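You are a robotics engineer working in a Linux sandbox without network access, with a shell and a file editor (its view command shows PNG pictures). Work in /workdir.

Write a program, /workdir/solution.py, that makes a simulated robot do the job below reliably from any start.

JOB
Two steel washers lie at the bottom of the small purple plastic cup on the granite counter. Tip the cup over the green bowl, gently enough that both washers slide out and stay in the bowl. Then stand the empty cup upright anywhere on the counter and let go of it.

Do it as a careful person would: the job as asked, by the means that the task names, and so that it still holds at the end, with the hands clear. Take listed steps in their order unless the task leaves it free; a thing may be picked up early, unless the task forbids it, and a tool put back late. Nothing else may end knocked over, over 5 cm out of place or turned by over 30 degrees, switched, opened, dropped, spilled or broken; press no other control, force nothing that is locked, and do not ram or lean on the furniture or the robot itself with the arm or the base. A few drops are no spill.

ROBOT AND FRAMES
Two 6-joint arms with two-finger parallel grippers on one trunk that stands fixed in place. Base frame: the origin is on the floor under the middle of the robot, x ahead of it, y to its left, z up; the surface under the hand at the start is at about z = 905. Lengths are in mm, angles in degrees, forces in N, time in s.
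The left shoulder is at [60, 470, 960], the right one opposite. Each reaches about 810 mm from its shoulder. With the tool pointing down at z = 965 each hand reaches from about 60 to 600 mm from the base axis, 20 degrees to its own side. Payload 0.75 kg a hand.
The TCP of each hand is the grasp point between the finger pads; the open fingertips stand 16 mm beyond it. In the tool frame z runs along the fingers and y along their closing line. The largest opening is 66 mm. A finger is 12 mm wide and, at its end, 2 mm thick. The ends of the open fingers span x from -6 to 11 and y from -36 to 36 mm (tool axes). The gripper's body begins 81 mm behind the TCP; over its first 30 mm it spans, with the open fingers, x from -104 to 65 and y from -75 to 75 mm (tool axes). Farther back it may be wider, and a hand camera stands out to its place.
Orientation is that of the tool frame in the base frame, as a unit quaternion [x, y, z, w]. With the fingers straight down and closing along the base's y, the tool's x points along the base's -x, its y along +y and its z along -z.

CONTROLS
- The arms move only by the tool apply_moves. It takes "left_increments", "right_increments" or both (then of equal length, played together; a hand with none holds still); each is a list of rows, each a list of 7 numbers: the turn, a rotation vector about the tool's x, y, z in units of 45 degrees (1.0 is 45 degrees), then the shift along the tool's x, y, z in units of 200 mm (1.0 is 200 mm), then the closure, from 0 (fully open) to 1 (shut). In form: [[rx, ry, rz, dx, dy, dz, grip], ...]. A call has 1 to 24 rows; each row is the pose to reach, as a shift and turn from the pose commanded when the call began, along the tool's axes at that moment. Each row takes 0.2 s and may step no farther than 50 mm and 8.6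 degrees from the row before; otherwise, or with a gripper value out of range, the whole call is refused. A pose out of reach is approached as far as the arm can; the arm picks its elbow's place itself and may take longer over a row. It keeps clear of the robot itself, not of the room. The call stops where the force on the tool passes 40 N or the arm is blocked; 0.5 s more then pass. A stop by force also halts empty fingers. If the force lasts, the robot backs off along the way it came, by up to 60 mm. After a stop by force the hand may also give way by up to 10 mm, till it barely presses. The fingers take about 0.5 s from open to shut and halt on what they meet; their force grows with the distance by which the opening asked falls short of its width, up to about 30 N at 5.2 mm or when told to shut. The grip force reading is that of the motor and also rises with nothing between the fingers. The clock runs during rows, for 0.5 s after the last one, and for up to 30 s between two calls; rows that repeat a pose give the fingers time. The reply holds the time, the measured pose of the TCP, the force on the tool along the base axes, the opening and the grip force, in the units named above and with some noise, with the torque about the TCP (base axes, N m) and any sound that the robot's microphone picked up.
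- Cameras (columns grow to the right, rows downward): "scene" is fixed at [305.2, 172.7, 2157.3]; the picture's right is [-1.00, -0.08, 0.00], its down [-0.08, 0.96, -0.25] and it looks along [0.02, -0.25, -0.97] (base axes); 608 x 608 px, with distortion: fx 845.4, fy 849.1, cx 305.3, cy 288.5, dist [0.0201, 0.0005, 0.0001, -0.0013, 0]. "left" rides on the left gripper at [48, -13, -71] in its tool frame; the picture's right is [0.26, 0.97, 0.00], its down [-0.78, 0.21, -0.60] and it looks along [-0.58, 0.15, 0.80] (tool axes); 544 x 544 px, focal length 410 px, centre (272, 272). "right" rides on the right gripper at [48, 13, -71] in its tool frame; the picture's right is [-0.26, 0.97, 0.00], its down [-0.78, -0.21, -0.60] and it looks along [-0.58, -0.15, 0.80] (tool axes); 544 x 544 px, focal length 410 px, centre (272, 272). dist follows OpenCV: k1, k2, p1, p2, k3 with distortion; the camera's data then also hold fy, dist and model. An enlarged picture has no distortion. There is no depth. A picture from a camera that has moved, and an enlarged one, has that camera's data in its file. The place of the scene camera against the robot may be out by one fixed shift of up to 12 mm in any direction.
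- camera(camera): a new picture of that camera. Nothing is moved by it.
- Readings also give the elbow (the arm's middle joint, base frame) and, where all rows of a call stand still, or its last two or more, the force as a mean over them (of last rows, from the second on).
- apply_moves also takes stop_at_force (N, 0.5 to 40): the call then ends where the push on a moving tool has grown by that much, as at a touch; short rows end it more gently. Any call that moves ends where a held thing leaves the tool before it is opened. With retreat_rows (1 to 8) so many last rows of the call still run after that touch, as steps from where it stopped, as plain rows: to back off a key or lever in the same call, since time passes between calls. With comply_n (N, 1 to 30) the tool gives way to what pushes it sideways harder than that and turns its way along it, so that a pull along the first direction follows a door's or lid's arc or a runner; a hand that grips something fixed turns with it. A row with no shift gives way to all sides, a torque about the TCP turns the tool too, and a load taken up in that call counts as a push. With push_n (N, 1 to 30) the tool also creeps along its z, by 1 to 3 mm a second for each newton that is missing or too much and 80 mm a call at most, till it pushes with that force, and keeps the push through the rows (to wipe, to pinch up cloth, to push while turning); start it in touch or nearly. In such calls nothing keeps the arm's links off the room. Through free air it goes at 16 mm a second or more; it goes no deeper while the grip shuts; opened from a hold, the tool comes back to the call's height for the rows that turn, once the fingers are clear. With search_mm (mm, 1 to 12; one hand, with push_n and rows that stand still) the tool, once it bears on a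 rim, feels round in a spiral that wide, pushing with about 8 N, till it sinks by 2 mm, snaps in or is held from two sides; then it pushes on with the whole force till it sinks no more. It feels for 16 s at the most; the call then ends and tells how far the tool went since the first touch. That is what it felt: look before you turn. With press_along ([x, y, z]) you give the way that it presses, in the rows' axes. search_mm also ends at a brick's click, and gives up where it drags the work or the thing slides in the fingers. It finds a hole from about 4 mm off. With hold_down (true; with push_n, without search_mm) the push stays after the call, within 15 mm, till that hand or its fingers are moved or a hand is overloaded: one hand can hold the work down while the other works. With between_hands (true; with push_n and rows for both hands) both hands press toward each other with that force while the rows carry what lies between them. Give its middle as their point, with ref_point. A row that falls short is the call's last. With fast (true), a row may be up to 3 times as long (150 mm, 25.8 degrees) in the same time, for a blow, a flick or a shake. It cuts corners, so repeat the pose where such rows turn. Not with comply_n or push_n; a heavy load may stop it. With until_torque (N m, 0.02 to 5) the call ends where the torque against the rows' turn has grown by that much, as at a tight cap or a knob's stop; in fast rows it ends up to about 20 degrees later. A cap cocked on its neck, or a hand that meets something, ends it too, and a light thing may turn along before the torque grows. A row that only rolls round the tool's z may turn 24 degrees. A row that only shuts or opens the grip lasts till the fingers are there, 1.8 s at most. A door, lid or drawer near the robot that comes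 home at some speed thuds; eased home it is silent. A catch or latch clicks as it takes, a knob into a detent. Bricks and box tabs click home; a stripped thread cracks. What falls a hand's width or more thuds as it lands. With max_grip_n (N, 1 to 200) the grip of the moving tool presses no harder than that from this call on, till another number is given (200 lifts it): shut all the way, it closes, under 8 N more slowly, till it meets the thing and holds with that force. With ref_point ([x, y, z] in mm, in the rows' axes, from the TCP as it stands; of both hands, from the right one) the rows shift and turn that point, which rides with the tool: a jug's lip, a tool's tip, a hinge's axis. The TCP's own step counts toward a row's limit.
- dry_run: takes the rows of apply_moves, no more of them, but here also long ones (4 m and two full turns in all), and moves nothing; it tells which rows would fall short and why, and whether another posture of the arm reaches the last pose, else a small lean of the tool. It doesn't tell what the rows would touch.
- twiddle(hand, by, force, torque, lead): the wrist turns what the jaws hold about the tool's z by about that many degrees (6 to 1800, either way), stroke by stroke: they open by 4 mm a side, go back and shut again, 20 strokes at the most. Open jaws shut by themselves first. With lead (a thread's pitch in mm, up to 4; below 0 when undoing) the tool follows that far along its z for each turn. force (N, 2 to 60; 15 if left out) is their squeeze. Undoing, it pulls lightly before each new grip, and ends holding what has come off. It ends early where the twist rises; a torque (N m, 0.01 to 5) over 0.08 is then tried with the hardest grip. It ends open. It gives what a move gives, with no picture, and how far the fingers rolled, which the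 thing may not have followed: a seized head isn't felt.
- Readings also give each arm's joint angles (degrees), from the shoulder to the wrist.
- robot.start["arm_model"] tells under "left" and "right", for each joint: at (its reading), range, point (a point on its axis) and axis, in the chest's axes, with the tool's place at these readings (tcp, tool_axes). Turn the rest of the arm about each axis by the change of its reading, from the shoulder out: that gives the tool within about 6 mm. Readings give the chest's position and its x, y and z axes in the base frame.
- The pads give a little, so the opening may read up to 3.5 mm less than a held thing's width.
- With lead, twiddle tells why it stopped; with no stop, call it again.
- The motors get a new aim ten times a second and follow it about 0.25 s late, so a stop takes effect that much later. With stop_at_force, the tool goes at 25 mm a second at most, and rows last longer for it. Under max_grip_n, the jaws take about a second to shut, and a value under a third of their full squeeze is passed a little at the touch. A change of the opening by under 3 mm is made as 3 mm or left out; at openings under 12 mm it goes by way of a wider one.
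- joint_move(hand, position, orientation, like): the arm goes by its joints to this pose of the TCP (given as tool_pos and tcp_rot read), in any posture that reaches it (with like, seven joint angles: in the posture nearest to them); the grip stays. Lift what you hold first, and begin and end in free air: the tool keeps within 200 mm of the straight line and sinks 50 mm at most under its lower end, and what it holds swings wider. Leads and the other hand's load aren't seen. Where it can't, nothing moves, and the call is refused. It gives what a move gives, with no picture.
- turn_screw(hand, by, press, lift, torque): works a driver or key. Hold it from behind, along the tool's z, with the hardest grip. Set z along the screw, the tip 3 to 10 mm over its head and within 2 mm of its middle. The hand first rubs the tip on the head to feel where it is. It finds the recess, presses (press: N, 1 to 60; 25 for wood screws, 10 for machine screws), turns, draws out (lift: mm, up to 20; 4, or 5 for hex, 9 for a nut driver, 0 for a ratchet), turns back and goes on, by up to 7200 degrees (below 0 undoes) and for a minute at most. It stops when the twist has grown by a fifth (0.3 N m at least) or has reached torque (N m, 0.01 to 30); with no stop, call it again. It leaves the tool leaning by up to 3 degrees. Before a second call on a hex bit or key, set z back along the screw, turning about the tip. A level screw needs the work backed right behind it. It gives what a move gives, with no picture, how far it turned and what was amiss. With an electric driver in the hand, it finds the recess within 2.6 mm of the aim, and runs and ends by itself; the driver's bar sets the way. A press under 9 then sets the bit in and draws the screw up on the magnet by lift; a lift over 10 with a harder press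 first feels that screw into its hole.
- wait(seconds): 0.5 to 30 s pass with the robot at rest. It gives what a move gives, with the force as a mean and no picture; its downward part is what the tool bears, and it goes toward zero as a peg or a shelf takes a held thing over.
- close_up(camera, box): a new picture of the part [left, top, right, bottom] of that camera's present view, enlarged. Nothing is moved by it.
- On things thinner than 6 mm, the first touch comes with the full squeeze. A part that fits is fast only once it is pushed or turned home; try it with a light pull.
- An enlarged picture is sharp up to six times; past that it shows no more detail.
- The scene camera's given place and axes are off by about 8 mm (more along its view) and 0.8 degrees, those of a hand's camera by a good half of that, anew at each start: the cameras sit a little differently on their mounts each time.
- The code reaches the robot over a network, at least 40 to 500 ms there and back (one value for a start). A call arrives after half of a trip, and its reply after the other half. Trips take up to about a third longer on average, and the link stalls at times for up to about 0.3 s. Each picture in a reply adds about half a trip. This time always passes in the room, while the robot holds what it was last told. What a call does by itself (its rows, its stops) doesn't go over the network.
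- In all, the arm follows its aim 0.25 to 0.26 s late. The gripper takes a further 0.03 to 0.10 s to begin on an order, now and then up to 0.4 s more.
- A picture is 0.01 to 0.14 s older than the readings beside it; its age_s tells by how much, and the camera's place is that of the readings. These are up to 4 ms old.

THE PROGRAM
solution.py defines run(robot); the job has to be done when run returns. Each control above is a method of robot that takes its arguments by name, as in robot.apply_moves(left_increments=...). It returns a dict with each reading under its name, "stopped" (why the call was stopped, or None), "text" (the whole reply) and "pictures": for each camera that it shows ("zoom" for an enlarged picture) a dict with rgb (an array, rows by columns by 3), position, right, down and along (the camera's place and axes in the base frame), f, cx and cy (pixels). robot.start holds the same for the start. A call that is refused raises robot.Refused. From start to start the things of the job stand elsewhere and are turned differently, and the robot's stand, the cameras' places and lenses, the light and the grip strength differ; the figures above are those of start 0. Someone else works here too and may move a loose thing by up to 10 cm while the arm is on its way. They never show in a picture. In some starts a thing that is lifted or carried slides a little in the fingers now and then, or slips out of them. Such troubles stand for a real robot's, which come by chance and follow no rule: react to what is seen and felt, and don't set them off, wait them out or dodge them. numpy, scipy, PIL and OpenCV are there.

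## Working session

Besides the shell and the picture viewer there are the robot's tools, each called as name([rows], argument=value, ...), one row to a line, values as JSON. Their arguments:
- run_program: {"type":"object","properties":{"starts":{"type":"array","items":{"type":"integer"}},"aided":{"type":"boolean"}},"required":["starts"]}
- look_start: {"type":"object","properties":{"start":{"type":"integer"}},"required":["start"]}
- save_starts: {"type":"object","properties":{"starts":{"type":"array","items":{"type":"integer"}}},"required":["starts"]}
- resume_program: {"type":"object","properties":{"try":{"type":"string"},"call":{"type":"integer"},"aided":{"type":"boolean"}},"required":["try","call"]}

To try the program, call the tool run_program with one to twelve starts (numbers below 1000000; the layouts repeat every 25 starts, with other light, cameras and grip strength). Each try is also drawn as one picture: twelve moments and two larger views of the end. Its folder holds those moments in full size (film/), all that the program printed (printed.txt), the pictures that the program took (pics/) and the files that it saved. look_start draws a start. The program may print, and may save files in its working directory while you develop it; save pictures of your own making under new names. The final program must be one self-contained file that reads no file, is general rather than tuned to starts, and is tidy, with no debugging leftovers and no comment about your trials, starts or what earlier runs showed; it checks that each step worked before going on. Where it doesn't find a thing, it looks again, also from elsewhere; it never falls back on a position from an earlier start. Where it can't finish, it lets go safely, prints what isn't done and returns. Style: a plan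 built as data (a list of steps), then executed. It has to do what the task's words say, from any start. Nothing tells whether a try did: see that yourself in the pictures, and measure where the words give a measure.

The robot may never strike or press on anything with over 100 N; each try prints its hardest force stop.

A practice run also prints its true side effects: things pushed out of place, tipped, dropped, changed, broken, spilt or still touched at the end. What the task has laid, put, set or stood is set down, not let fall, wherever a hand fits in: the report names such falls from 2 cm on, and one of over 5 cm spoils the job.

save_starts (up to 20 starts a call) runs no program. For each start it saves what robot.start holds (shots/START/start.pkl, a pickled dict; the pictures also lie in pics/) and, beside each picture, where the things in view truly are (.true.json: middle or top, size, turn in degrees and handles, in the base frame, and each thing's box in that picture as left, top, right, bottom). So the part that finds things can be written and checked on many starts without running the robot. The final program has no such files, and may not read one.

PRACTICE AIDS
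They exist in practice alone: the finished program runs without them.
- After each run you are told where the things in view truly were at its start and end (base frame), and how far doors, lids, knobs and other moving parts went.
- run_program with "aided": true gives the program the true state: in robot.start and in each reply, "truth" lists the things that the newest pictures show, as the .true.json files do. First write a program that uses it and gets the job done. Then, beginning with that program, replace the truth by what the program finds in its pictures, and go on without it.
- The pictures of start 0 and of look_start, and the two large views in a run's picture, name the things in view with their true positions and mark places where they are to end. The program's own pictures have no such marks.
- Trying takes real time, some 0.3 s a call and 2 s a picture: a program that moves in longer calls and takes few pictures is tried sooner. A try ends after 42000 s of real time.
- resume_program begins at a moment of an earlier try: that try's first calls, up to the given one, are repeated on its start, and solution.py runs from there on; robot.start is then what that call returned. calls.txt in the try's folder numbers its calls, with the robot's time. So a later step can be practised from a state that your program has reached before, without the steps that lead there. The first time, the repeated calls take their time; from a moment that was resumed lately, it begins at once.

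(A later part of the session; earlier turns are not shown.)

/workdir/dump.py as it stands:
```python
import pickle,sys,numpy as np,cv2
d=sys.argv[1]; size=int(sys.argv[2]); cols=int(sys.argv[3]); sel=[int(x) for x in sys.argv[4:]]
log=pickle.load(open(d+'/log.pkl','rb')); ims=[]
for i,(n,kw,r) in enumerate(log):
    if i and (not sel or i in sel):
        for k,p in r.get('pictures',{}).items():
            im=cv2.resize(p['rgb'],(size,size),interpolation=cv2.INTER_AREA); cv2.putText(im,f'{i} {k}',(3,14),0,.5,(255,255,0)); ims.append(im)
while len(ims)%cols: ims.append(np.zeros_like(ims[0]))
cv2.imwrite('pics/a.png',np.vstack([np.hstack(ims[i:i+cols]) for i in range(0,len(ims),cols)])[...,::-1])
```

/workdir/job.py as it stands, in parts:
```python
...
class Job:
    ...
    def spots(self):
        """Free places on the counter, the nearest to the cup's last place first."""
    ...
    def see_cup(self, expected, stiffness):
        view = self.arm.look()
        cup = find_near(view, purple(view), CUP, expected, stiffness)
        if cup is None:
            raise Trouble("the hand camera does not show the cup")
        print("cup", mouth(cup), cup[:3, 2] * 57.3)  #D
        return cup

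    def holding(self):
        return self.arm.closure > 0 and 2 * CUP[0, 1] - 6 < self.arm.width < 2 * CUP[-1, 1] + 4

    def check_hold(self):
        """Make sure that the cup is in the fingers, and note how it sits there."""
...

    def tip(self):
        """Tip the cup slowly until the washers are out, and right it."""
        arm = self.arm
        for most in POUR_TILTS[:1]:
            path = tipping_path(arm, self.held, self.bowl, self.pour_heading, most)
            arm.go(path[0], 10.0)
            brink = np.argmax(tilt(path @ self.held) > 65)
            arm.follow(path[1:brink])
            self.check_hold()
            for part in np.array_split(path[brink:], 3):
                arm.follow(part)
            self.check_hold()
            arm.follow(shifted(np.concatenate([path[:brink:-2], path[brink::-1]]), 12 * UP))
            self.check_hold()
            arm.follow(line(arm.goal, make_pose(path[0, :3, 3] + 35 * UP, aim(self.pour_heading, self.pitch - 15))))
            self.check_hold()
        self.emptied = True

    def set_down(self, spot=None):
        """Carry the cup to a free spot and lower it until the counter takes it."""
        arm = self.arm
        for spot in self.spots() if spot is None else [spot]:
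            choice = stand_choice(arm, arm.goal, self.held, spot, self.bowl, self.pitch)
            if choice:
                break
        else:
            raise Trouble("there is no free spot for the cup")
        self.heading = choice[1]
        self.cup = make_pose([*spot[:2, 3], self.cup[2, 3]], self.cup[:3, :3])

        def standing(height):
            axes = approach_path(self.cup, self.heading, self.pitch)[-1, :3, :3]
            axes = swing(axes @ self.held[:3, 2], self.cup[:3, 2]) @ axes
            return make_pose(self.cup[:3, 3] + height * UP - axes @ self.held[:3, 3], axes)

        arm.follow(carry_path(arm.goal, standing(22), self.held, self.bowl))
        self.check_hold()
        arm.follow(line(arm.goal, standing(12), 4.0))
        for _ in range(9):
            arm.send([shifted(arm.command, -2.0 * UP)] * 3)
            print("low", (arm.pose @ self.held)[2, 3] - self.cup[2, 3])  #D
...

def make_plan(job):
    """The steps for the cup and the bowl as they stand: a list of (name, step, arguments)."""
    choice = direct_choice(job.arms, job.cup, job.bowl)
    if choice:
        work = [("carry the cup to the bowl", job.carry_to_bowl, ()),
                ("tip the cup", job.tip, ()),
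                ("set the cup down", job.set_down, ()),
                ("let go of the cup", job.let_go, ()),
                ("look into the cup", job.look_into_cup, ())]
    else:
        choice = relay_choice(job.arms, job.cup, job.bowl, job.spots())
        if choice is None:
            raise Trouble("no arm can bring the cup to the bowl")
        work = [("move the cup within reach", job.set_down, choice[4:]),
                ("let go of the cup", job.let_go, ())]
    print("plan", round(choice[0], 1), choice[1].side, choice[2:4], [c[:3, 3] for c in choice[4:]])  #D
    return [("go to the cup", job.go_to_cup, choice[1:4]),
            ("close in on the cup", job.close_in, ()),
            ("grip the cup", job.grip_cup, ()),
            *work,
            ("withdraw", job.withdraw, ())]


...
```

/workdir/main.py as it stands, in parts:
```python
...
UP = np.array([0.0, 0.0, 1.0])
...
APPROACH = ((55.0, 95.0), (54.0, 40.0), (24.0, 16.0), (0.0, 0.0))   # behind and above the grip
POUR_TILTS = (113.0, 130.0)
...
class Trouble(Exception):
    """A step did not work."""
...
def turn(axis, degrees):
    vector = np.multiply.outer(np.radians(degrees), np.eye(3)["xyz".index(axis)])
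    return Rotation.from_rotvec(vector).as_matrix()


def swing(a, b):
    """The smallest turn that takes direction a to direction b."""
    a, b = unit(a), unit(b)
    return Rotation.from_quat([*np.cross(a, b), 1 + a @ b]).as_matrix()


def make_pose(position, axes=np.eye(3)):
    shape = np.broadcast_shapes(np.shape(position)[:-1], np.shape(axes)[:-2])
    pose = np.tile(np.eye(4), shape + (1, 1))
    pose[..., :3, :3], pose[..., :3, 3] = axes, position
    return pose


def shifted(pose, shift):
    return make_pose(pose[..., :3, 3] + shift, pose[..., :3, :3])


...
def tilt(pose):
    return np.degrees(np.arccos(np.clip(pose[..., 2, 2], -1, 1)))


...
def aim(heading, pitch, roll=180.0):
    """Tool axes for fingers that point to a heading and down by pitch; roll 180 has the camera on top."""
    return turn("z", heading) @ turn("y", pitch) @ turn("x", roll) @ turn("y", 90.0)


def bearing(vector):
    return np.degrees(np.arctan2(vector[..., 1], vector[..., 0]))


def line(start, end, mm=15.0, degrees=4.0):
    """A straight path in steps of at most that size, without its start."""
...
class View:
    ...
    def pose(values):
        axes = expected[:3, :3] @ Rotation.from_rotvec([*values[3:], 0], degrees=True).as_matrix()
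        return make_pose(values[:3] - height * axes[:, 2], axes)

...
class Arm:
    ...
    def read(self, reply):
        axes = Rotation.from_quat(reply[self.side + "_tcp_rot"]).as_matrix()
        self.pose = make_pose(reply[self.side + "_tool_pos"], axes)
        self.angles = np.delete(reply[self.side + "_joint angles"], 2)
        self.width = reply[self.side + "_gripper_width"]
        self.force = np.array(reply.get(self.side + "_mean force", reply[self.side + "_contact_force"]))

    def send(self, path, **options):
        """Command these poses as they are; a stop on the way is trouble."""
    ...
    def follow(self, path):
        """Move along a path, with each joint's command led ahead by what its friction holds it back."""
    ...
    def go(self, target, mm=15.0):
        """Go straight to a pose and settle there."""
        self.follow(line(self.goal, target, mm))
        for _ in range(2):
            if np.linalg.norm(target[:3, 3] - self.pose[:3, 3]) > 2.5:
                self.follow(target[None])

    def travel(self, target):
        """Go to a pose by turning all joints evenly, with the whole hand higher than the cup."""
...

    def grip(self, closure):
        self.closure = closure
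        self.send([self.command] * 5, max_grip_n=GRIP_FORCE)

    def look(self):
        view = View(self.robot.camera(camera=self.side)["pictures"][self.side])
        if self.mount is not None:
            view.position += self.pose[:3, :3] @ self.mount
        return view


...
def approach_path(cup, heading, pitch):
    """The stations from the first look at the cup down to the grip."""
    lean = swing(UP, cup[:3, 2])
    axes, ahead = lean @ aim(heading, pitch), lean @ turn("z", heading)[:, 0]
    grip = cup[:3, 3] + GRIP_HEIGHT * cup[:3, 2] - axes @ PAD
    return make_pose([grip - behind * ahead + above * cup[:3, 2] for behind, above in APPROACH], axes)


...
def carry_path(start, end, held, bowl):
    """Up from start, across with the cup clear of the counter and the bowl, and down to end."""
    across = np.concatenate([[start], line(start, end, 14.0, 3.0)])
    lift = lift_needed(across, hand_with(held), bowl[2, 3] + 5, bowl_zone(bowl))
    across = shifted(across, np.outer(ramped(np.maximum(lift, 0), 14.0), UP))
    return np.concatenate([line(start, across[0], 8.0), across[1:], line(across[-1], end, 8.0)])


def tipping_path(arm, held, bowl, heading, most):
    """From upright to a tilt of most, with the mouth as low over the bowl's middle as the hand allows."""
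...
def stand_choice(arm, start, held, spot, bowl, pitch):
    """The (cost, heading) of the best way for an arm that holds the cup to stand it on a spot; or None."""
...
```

```bash
cd /workdir && python3 - <<'E'
s=open('job.py').read()
a=s.index("    def tip(self):"); b=s.index("def make_plan(job)")
new='''    def tip(self):
        """Tip the cup slowly until the washers are out, and right it."""
        arm = self.arm
        for most in POUR_TILTS[:1]:
            path = tipping_path(arm, self.held, self.bowl, self.pour_heading, most)
            arm.go(path[0], 10.0)
            brink = np.argmax(tilt(path @ self.held) > 65)
            arm.follow(path[1:brink])
            self.check_hold()
            for part in np.array_split(path[brink:], 3):
                arm.follow(part)
            self.check_hold()
            arm.follow(shifted(np.concatenate([path[:brink:-2], path[brink::-1]]), 12 * UP))
            self.check_hold()
        self.emptied = True

    def set_down(self, spot=None):
        """Carry the cup to a free spot and lower it until the counter takes it."""
        arm = self.arm
        for spot in self.spots() if spot is None else [spot]:
            choice = stand_choice(arm, arm.goal, self.held, spot, self.bowl, self.pitch)
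            if choice:
                break
        else:
            raise Trouble("there is no free spot for the cup")
        self.heading = choice[1]
        self.cup = make_pose([*spot[:2, 3], self.cup[2, 3]], self.cup[:3, :3])

        def standing(height):
            axes = approach_path(self.cup, self.heading, self.pitch)[-1, :3, :3]
            axes = swing(axes @ self.held[:3, 2], self.cup[:3, 2]) @ axes
            return make_pose(self.cup[:3, 3] + height * UP - axes @ self.held[:3, 3], axes)

        arm.follow(carry_path(arm.goal, standing(20), self.held, self.bowl))
        self.check_hold()
        arm.follow(np.concatenate([line(arm.goal, standing(16), 4.0), line(standing(16), standing(6), 3.0)]))
        arm.lower_to_touch()
        self.check_hold()
        self.cup = arm.pose @ self.held

    def let_go(self):
        """Open, draw back the way the hand came, and check that the cup stands."""
        self.arm.grip(0.0)
        self.held = None
        self.arm.draw_back()
        self.cup = self.see_cup(self.cup, 0.5)
        if tilt(self.cup) > 14:
            raise Trouble("the cup does not stand upright")
        self.stood = True

    def look_into_cup(self):
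        arm = self.arm
        arm.go(make_pose(self.cup[:3, 3] + 145 * UP, aim(self.heading, self.pitch)))
        self.see_cup(self.cup, 0.5)

    def look_into_bowl(self):
        arm = self.arm
        arm.travel(make_pose(self.bowl[:3, 3] + 145 * UP, aim(self.pour_heading, self.pitch)))
        arm.look()
        self.in_bowl = True

    def withdraw(self):
        self.arm.travel(self.arm.rest)

    def make_safe(self):
        """After trouble: stand the cup if it is still in the hand, open and draw back."""
        arm = self.arm
        if arm is None:
            return
        if self.holding():
            self.set_down()
            self.let_go()
        else:
            if arm.closure > 0:
                arm.grip(0.0)
            arm.draw_back()
            arm.look()  #D
        self.withdraw()


'''
s=s[:a]+new+s[b:]
s=s.replace('''("look into the cup", job.look_into_cup, ())]''','''("look into the cup", job.look_into_cup, ()),
                ("look into the bowl", job.look_into_bowl, ())]''')
s=s.replace("for _ in range(2):\n        name","for _ in range(4):\n        name")
open('job.py','w').write(s)
s=open('main.py').read()
s=s.replace('''    def grip(self, closure):''','''    def lower_to_touch(self):
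        """Lower in small steps until the hand no longer follows, then take the pressure off."""
        heights = [self.pose[2, 3]]
        while len(heights) < 4 or heights[-4] - heights[-1] > 1.5:
            if len(heights) > 20:
                self.goal = self.pose
                raise Trouble("nothing was felt under the hand")
            self.send([shifted(self.command, -2.0 * UP)] * 2)
            heights.append(self.pose[2, 3])
        self.send([shifted(self.command, 5.0 * UP)])
        self.goal = self.pose

    def draw_back(self):
        """Leave the way the hand approaches a grip."""
        ahead = turn("z", bearing(self.goal[:3, 2]))[:, 0]
        stations = [shifted(self.goal, above * UP - behind * ahead) for behind, above in APPROACH[::-1]]
        self.follow(np.concatenate([line(a, b, 9.0) for a, b in zip(stations, stations[1:])]))

    def grip(self, closure):''')
open('main.py','w').write(s)
E
cat main.py job.py shim.py > solution.py && python3 -c "import solution"
```

```text
(no output)
```

run_program(starts=[2,3,6,7,9,11,12,13,14,15,16,18], aided=true)

```text
start 2: the program ran to its end; ended at 85 s after 48 calls; force stops 0; side effects: none; picture: runs/007_start2/film.png
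truly, at the start (base frame, mm): toy cup middle [450.0, 140.0, 957.0], turned -90.0 degrees; cereal bowl middle [438.0, -112.0, 944.0], turned -132.0 degrees; washer middle [450.0, 140.0, 921.0], turned -90.0 degrees; granite counter top [580.0, 0.0, 914.0], turned -90.0 degrees; dishwasher start button middle [376.0, -325.0, 835.0], slid to -0.0 (shut 0.0, open 3.0)
truly, at the end (base frame, mm): toy cup middle [451.0, 139.0, 957.0], turned -92.0 degrees; cereal bowl middle [438.0, -112.0, 944.0], turned -132.0 degrees; washer middle [442.0, -88.0, 931.0], turned -158.0 degrees; washer middle [458.0, -112.0, 931.0], turned -157.0 degrees; granite counter top [580.0, 0.0, 914.0], turned -90.0 degrees; dishwasher start button middle [376.0, -325.0, 835.0], slid to -0.0 (shut 0.0, open 3.0)
truly, parts that move: dishwasher start button slides from 0 (shut) to 3 (open) mm: -0 at the start, -0 to -0 on the way, -0 at the end; narrow cabinet drawer slides from 0 (shut) to 400 (open) mm: 0 at the start, 0 to 0 on the way, 0 at the end

start 3: the program ran to its end; ended at 73 s after 48 calls; force stops 0; side effects: none; picture: runs/007_start3/film.png
truly, at the start (base frame, mm): toy cup middle [450.0, 132.0, 957.0], turned -90.0 degrees; cereal bowl middle [443.0, -60.0, 944.0], turned -169.0 degrees; washer middle [450.0, 132.0, 921.0], turned -90.0 degrees; granite counter top [530.0, -150.0, 914.0], turned -90.0 degrees; toaster cancel button middle [566.0, 649.0, 961.0], slid to -0.0 (shut 0.0, open 3.0); toaster dial middle [560.0, 719.0, 961.0], turned to 120.0 degrees (shut 0.0, open 240.0); toaster lever middle [655.0, 685.0, 1023.0], slid to -0.0 (shut 0.0, open 60.0)
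truly, at the end (base frame, mm): toy cup middle [454.0, 130.0, 957.0], turned -77.0 degrees; cereal bowl middle [443.0, -60.0, 944.0], turned -169.0 degrees; washer middle [459.0, -42.0, 931.0], turned 19.0 degrees; washer middle [439.0, -58.0, 931.0], turned -121.0 degrees; granite counter top [530.0, -150.0, 914.0], turned -90.0 degrees
truly, parts that move: toaster cancel button slides from 0 (shut) to 3 (open) mm: -0 at the start, -0 to -0 on the way, -0 at the end; toaster dial turns from 0 (shut) to 240 (open) degrees: 120 at the start, 120 to 120 on the way, 120 at the end; toaster lever slides from 0 (shut) to 60 (open) mm: -0 at the start, -0 to -0 on the way, -0 at the end

start 6: the program ran to its end; ended at 97 s after 49 calls; force stops 0; side effects: none; picture: runs/007_start6/film.png
truly, at the start (base frame, mm): toy cup middle [361.0, 90.0, 957.0], turned -90.0 degrees; cereal bowl middle [490.0, -104.0, 944.0], turned -110.0 degrees; granite counter top [480.0, -50.0, 914.0], turned -90.0 degrees; dishwasher start button middle [276.0, -375.0, 835.0], slid to -0.0 (shut 0.0, open 3.0); toaster cancel button middle [516.0, 749.0, 961.0], slid to -0.0 (shut 0.0, open 3.0); narrow cabinet drawer middle [481.0, 337.0, 775.0], slid to 0.0 (shut 0.0, open 400.0)
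truly, at the end (base frame, mm): toy cup middle [362.0, 91.0, 957.0], turned -94.0 degrees; cereal bowl middle [490.0, -104.0, 944.0], turned -110.0 degrees; washer middle [466.0, -105.0, 931.0], turned 16.0 degrees; granite counter top [480.0, -50.0, 914.0], turned -90.0 degrees; dishwasher start button middle [276.0, -375.0, 835.0], slid to -0.0 (shut 0.0, open 3.0); toaster cancel button middle [516.0, 749.0, 961.0], slid to -0.0 (shut 0.0, open 3.0); narrow cabinet drawer middle [481.0, 337.0, 775.0], slid to 0.0 (shut 0.0, open 400.0)
truly, parts that move: dishwasher start button slides from 0 (shut) to 3 (open) mm: -0 at the start, -0 to -0 on the way, -0 at the end; toaster cancel button slides from 0 (shut) to 3 (open) mm: -0 at the start, -0 to -0 on the way, -0 at the end; narrow cabinet drawer slides from 0 (shut) to 400 (open) mm: 0 at the start, 0 to 0 on the way, 0 at the end; toaster dial turns from 0 (shut) to 240 (open) degrees: 120 at the start, 120 to 120 on the way, 120 at the end; garbage disposal switch turns from -24 (shut) to 24 (open) degrees: -24 at the start, -24 to -24 on the way, -24 at the end

start 7: the program ran to its end; ended at 95 s after 52 calls; force stops 0; side effects: none; picture: runs/007_start7/film.png
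truly, at the start (base frame, mm): toy cup middle [500.0, 52.0, 957.0], turned -90.0 degrees; cereal bowl middle [427.0, -131.0, 944.0], turned -87.0 degrees; washer middle [500.0, 52.0, 921.0], turned -90.0 degrees; granite counter top [580.0, -50.0, 914.0], turned -90.0 degrees; dishwasher start button middle [376.0, -375.0, 835.0], slid to -0.0 (shut 0.0, open 3.0)
truly, at the end (base frame, mm): toy cup middle [503.0, 52.0, 957.0], turned -91.0 degrees; cereal bowl middle [427.0, -131.0, 944.0], turned -87.0 degrees; washer middle [419.0, -112.0, 932.0], turned 141.0 degrees; washer middle [427.0, -130.0, 931.0], turned 33.0 degrees; granite counter top [580.0, -50.0, 914.0], turned -90.0 degrees; dishwasher start button middle [376.0, -375.0, 835.0], slid to -0.0 (shut 0.0, open 3.0)
truly, parts that move: dishwasher start button slides from 0 (shut) to 3 (open) mm: -0 at the start, -0 to -0 on the way, -0 at the end; narrow cabinet drawer slides from 0 (shut) to 400 (open) mm: 0 at the start, 0 to 0 on the way, 0 at the end

start 9: the program ran to its end; ended at 59 s after 29 calls; force stops 0; side effects: none; picture: runs/007_start9/film.png
truly, at the start (base frame, mm): toy cup middle [500.0, 248.0, 957.0], turned -90.0 degrees; cereal bowl middle [459.0, 76.0, 944.0], turned -13.0 degrees; washer middle [500.0, 248.0, 921.0], turned -90.0 degrees; granite counter top [580.0, 200.0, 914.0], turned -90.0 degrees; sink tip-out front middle [401.0, -683.0, 790.0], turned to -0.0 degrees (shut 0.0, open 38.0)
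truly, at the end (base frame, mm): toy cup middle [500.0, 248.0, 957.0], turned -90.0 degrees; cereal bowl middle [459.0, 76.0, 944.0], turned -13.0 degrees; washer middle [500.0, 248.0, 921.0], turned -90.0 degrees; granite counter top [580.0, 200.0, 914.0], turned -90.0 degrees; sink tip-out front middle [401.0, -683.0, 790.0], turned to -0.0 degrees (shut 0.0, open 38.0)
truly, parts that move: sink tip-out front turns from 0 (shut) to 38 (open) degrees: -0 at the start, -0 to -0 on the way, -0 at the end; narrow cabinet drawer slides from 0 (shut) to 400 (open) mm: 0 at the start, 0 to 0 on the way, 0 at the end
Could not go to the cup: the cup is no longer where it was
Could not go to the cup: the cup is no longer where it was
Could not go to the cup: the cup is no longer where it was
Could not go to the cup: the cup is no longer where it was

start 11: the program ran to its end; ended at 152 s after 82 calls; force stops 0; side effects: none; picture: runs/007_start11/film.png
truly, at the start (base frame, mm): toy cup middle [450.0, -23.0, 957.0], turned -90.0 degrees; cereal bowl middle [566.0, -149.0, 944.0], turned -98.0 degrees; washer middle [450.0, -23.0, 921.0], turned -90.0 degrees; granite counter top [530.0, -100.0, 914.0], turned -90.0 degrees; toaster dial middle [560.0, 769.0, 961.0], turned to 120.0 degrees (shut 0.0, open 240.0)
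truly, at the end (base frame, mm): toy cup middle [452.0, -25.0, 957.0], turned -115.0 degrees; cereal bowl middle [566.0, -149.0, 944.0], turned -98.0 degrees; washer middle [546.0, -168.0, 931.0], turned -143.0 degrees; washer middle [564.0, -162.0, 932.0], turned 41.0 degrees; granite counter top [530.0, -100.0, 914.0], turned -90.0 degrees; toaster dial middle [560.0, 769.0, 961.0], turned to 120.0 degrees (shut 0.0, open 240.0)
truly, parts that move: toaster dial turns from 0 (shut) to 240 (open) degrees: 120 at the start, 120 to 120 on the way, 120 at the end; narrow cabinet drawer slides from 0 (shut) to 400 (open) mm: 0 at the start, 0 to 0 on the way, 0 at the end
Could not carry the cup to the bowl: the bowl is not under the cup

start 12: the program ran to its end; ended at 89 s after 50 calls; force stops 0; side effects: none; picture: runs/007_start12/film.png
truly, at the start (base frame, mm): toy cup middle [400.0, 119.0, 957.0], turned -90.0 degrees; cereal bowl middle [386.0, -130.0, 944.0], turned 116.0 degrees; granite counter top [480.0, 100.0, 914.0], turned -90.0 degrees; narrow cabinet drawer middle [481.0, 487.0, 775.0], slid to 0.0 (shut 0.0, open 400.0)
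truly, at the end (base frame, mm): toy cup middle [399.0, 121.0, 957.0], turned -91.0 degrees; cereal bowl middle [386.0, -130.0, 944.0], turned 116.0 degrees; washer middle [382.0, -141.0, 932.0], turned 50.0 degrees; washer middle [369.0, -150.0, 931.0], turned -173.0 degrees; granite counter top [480.0, 100.0, 914.0], turned -90.0 degrees; narrow cabinet drawer middle [481.0, 487.0, 775.0], slid to 0.0 (shut 0.0, open 400.0)
truly, parts that move: narrow cabinet drawer slides from 0 (shut) to 400 (open) mm: 0 at the start, 0 to 0 on the way, 0 at the end

start 13: the program ran to its end; ended at 72 s after 46 calls; force stops 0; side effects: none; picture: runs/007_start13/film.png
truly, at the start (base frame, mm): toy cup middle [400.0, 199.0, 957.0], turned -90.0 degrees; cereal bowl middle [445.0, -13.0, 944.0], turned -25.0 degrees; washer middle [400.0, 199.0, 921.0], turned -90.0 degrees; granite counter top [480.0, 0.0, 914.0], turned -90.0 degrees; narrow cabinet drawer middle [481.0, 387.0, 775.0], slid to 0.0 (shut 0.0, open 400.0)
truly, at the end (base frame, mm): toy cup middle [402.0, 196.0, 957.0], turned -61.0 degrees; cereal bowl middle [445.0, -13.0, 944.0], turned -25.0 degrees; washer middle [442.0, -21.0, 931.0], turned -87.0 degrees; washer middle [423.0, -5.0, 931.0], turned -135.0 degrees; granite counter top [480.0, 0.0, 914.0], turned -90.0 degrees; narrow cabinet drawer middle [481.0, 387.0, 775.0], slid to 0.0 (shut 0.0, open 400.0)
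truly, parts that move: narrow cabinet drawer slides from 0 (shut) to 400 (open) mm: 0 at the start, 0 to 0 on the way, 0 at the end

start 14: the program ran to its end; ended at 74 s after 51 calls; force stops 0; side effects: none; picture: runs/007_start14/film.png
truly, at the start (base frame, mm): toy cup middle [450.0, -31.0, 957.0], turned -90.0 degrees; cereal bowl middle [453.0, -186.0, 944.0], turned -50.0 degrees; washer middle [450.0, -31.0, 921.0], turned -90.0 degrees; granite counter top [530.0, -50.0, 914.0], turned -90.0 degrees
truly, at the end (base frame, mm): toy cup middle [453.0, -31.0, 957.0], turned -87.0 degrees; cereal bowl middle [453.0, -186.0, 944.0], turned -50.0 degrees; washer middle [446.0, -182.0, 931.0], turned 170.0 degrees; washer middle [472.0, -201.0, 931.0], turned -96.0 degrees; granite counter top [530.0, -50.0, 914.0], turned -90.0 degrees
truly, parts that move: narrow cabinet drawer slides from 0 (shut) to 400 (open) mm: 0 at the start, 0 to 0 on the way, 0 at the end

start 15: the program ran to its end; ended at 121 s after 82 calls; force stops 0; side effects: none; picture: runs/007_start15/film.png
truly, at the start (base frame, mm): toy cup middle [547.0, 140.0, 957.0], turned -90.0 degrees; cereal bowl middle [496.0, -90.0, 944.0], turned -84.0 degrees; washer middle [547.0, 140.0, 921.0], turned -90.0 degrees; granite counter top [480.0, 0.0, 914.0], turned -90.0 degrees; toaster cancel button middle [516.0, 799.0, 961.0], slid to -0.0 (shut 0.0, open 3.0)
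truly, at the end (base frame, mm): toy cup middle [423.0, 87.0, 957.0], turned -88.0 degrees; cereal bowl middle [496.0, -90.0, 944.0], turned -84.0 degrees; washer middle [481.0, -74.0, 931.0], turned 138.0 degrees; washer middle [495.0, -112.0, 931.0], turned -48.0 degrees; granite counter top [480.0, 0.0, 914.0], turned -90.0 degrees
truly, parts that move: toaster cancel button slides from 0 (shut) to 3 (open) mm: -0 at the start, -0 to -0 on the way, -0 at the end

start 16: the program ran to its end; ended at 80 s after 47 calls; force stops 0; side effects: none; picture: runs/007_start16/film.png
truly, at the start (base frame, mm): toy cup middle [314.0, 40.0, 957.0], turned -90.0 degrees; cereal bowl middle [441.0, -130.0, 944.0], turned -16.0 degrees; granite counter top [480.0, -100.0, 914.0], turned -90.0 degrees; toaster dial middle [510.0, 769.0, 961.0], turned to 120.0 degrees (shut 0.0, open 240.0)
truly, at the end (base frame, mm): toy cup middle [315.0, 41.0, 957.0], turned -92.0 degrees; cereal bowl middle [441.0, -130.0, 944.0], turned -16.0 degrees; washer middle [436.0, -103.0, 932.0], turned 152.0 degrees; washer middle [446.0, -120.0, 931.0], turned -82.0 degrees; granite counter top [480.0, -100.0, 914.0], turned -90.0 degrees; toaster dial middle [510.0, 769.0, 961.0], turned to 120.0 degrees (shut 0.0, open 240.0)
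truly, parts that move: toaster dial turns from 0 (shut) to 240 (open) degrees: 120 at the start, 120 to 120 on the way, 120 at the end; narrow cabinet drawer slides from 0 (shut) to 400 (open) mm: 0 at the start, 0 to 0 on the way, 0 at the end

start 18: the program ran to its end; ended at 85 s after 46 calls; force stops 0; side effects: none; picture: runs/007_start18/film.png
truly, at the start (base frame, mm): toy cup middle [450.0, 185.0, 957.0], turned -90.0 degrees; cereal bowl middle [435.0, -50.0, 944.0], turned 172.0 degrees; washer middle [450.0, 185.0, 921.0], turned -90.0 degrees; granite counter top [530.0, -50.0, 914.0], turned -90.0 degrees; toaster cancel button middle [566.0, 749.0, 961.0], slid to -0.0 (shut 0.0, open 3.0)
truly, at the end (base frame, mm): toy cup middle [449.0, 183.0, 957.0], turned -92.0 degrees; cereal bowl middle [435.0, -50.0, 944.0], turned 172.0 degrees; washer middle [438.0, -38.0, 932.0], turned -3.0 degrees; washer middle [416.0, -34.0, 931.0], turned -60.0 degrees; granite counter top [530.0, -50.0, 914.0], turned -90.0 degrees
truly, parts that move: toaster cancel button slides from 0 (shut) to 3 (open) mm: -0 at the start, -0 to -0 on the way, -0 at the end; narrow cabinet drawer slides from 0 (shut) to 400 (open) mm: 0 at the start, 0 to 0 on the way, 0 at the end
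```

```bash
cd /workdir && cut -c1-200 runs/007_start9/out.txt | head -20; echo; head -40 runs/007_start11/out.txt | cut -c1-200; echo; tail -12 runs/007_start6/out.txt | cut -c1-200;  python3 dump.py runs/007_start9 544 3 1 3 4 5; cp pics/a.png pics/b.png; python3 dump.py runs/007_start11 400 4 1 4 14 15 16 17 18 19 20
```

```text
survey [523.3 254.3 914. ] [486.6  84.7 914. ]
plan 0.4 left (-94.96233261052939, 33.0) []
== go to the cup
  #2 t4.8 l n19 z1064.9 Fz-5.6 w66.0   t[500,248,957,0] c[459,76,944,0] w[500,248,921,0]
mount [ 1.9 -3.   4.5]
cup [479.9 249.8 960.9] [ 0.9 -7.8 56.8]
Could not go to the cup: the cup is no longer where it was
  #6 t9.7 l n16 z1160.8 Fz-12.5 w66.0   t[500,248,957,0] c[459,76,944,0] w[500,248,921,0]
  #8 t14.9 l n22 z1179.9 Fz11.2 w66.0   t[500,248,957,0] c[459,76,944,0] w[500,248,921,0]
survey [523.5 254.5 914. ] [486.7  84.7 914. ]
plan 0.4 left (-94.94158979293165, 33.0) []
== go to the cup
  #10 t19.7 l n19 z1063.3 Fz-3.9 w66.0   t[500,248,957,0] c[459,76,944,0] w[500,248,921,0]
cup [480.8 250.2 962.1] [ 1.  -7.2 56.8]
Could not go to the cup: the cup is no longer where it was
  #13 t24.1 l n16 z1160.7 Fz-13.2 w66.0   t[500,248,957,0] c[459,76,944,0] w[500,248,921,0]
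  #15 t29.4 l n22 z1180.9 Fz9.8 w66.0   t[500,248,957,0] c[459,76,944,0] w[500,248,921,0]
survey [523.5 254.4 914. ] [486.7  84.7 914. ]
plan 0.4 left (-94.94261099990942, 33.0) []
== go to the cup

survey [436.4 -18.2 914. ] [ 550.6 -141.6  914. ]
plan 0.3 right (8.200465566829635, 33.0) []
== go to the cup
  #2 t4.5 r n13 z1106.4 Fz-6.8 w66.0   t[450,-23,957,0] c[566,-149,944,0] w[450,-23,921,0]
  #3 t7.9 r n12 z1066.2 Fz-2.6 w66.0   t[450,-23,957,0] c[566,-149,944,0] w[450,-23,921,0]
mount [ 4.1  3.  -3.8]
cup [445.4 -21.  992.6] [ 3.  -5.3 57. ]
== close in on the cup
  #7 t12.6 r n7 z1004.2 Fz5.5 w66.0   t[450,-23,957,0] c[566,-149,944,0] w[450,-23,921,0]
cup [447.8 -27.9 992.6] [ 3.3 -5.3 57. ]
  #9 t15.1 r n4 z982.0 Fz3.0 w66.0   t[450,-23,957,0] c[566,-149,944,0] w[450,-23,921,0]
cup [448.2 -29.  995.3] [ 2.8 -5.5 57. ]
  #11 t17.3 r n3 z966.2 Fz1.5 w66.0   t[450,-23,957,0] c[566,-149,944,0] w[450,-23,921,0]
  #12 t18.5 r n1 z967.7 Fz0.4 w66.0   t[450,-23,957,0] c[566,-149,944,0] w[450,-23,921,0]
cup [448.3 -29.5 996.1] [ 2.4 -5.9 56.9]
== grip the cup
  #14 t22.6 r n5 z967.5 Fz-0.11 w48.6   t[450,-23,957,0] c[566,-149,944,0] w[450,-23,919,0] w[450,-23,921,0]
held [ 24.8   1.3 -15.2] [ 47.7   0.3 -31.8] centre [446.9 -24.9 954. ] 6.3
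== carry the cup to the bowl
pour (0.3616050967630703, -9.713125676481724) [ 562.2 -152.6  911.1]
  #17 t28.6 r n18 z1050.0 Fz-6.1 w49.1   t[558,-151,1035,10] c[566,-149,944,0] w[563,-155,998,10] w[563,-155,1000,10]
held [ 18.3   1.5 -15.9] [ 44.3   0.9 -36.3] centre [ 555.1 -152.1 1031.8] 5.5
bowl (array([ 552.9, -123.2,  849.5]), array([ 0.5, -2.5, 57.2]))
Could not carry the cup to the bowl: the bowl is not under the cup
  #20 t34.2 r n15 z990.3 Fz5.0 w49.1   t[450,-24,974,0] c[566,-149,944,0] w[450,-24,937,0] w[450,-24,939,0]
held [ 18.1   1.4 -15.6] [ 44.1   1.4 -36.6] centre [446.7 -23.9 971.8] 6.7
  #22 t36.9 r n5 z979.2 Fz7.0 w49.1   t[450,-23,963,0] c[566,-149,944,0] w[449,-23,926,0] w[449,-23,928,0]
  #23 t38.2 r n2 z976.6 Fz5.8 w49.1   t[450,-23,960,0] c[566,-149,944,0] w[449,-23,923,0] w[449,-23,925,0]
  #24 t39.6 r n2 z974.5 Fz6.2 w49.1   t[450,-23,959,0] c[566,-149,944,0] w[449,-23,921,0] w[449,-23,923,0]
  #25 t41.0 r n2 z972.7 Fz6.9 w49.1   t[450,-23,957,0] c[566,-149,944,0] w[450,-23,919,0] w[449,-23,921,0]
  #26 t42.3 r n2 z972.6 Fz6.1 w49.1   t[450,-23,957,0] c[566,-149,944,0] w[450,-23,919,0] w[450,-23,921,0]
  #27 t43.7 r n2 z972.2 Fz8.4 w49.1   t[450,-23,957,0] c[566,-149,944,0] w[450,-23,919,0] w[450,-23,921,0]
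  #28 t45.0 r n2 z972.1 Fz10.7 w48.8   t[451,-23,957,0] c[566,-149,944,0] w[450,-23,919,0] w[450,-23,921,1]
  #29 t46.2 r n1 z972.0 Fz3.0 w48.8   t[451,-23,957,0] c[566,-149,944,0] w[451,-23,919,0] w[451,-23,921,0]
held [ 18.6   1.4 -16. ] [ 44.5   0.7 -36.1] centre [447.4 -23.1 954. ] 6.1
  #31 t49.1 r n5 z968.7 Fz0.93 w66.0   t[451,-23,957,0] c[566,-149,944,0] w[451,-23,919,0] w[451,-23,921,0]
  #32 t53.2 r n16 z1066.3 Fz-8.3 w66.0   t[451,-23,957,0] c[566,-149,944,0] w[451,-23,919,0] w[451,-23,921,0]
cup [446.9 -20.  994.7] [ 1.8 -5.2 57. ]
  #34 t57.4 r n12 z1131.3 Fz7.7 w66.0   t[451,-23,957,0] c[566,-149,944,0] w[451,-23,921,0]
  #35 t60.7 r n12 z1181.0 Fz10.1 w66.0   t[451,-23,957,0] c[566,-149,944,0] w[451,-23,921,0]

  #42 t83.0 r n16 z1056.1 Fz-10.3 w66.0   t[362,91,957,0] c[490,-104,944,0]
cup [366.4  80.7 991.3] [ 2.4  1.8 57.2]
== look into the cup
  #44 t85.5 r n4 z1052.3 Fz-4.4 w66.0   t[362,91,957,0] c[490,-104,944,0]
cup [367.1  80.3 993.8] [ 2.1  1.5 57.2]
== look into the bowl
  #46 t88.8 r n8 z1057.4 Fz1.6 w66.0   t[362,91,957,0] c[490,-104,944,0]
== withdraw
  #48 t93.4 r n15 z1117.9 Fz6.0 w66.0   t[362,91,957,0] c[490,-104,944,0] w[472,-128,931,0] w[466,-105,931,180]
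  #49 t96.8 r n12 z1179.9 Fz10.0 w66.0   t[362,91,957,0] c[490,-104,944,0] w[472,-128,931,0] w[466,-105,931,180]
lag [[ 0.2  0.1  0.8 -0.   0.6  0.3]
 [-0.  -1.4 -0.2 -0.3 -0.5 -0.3]]
```

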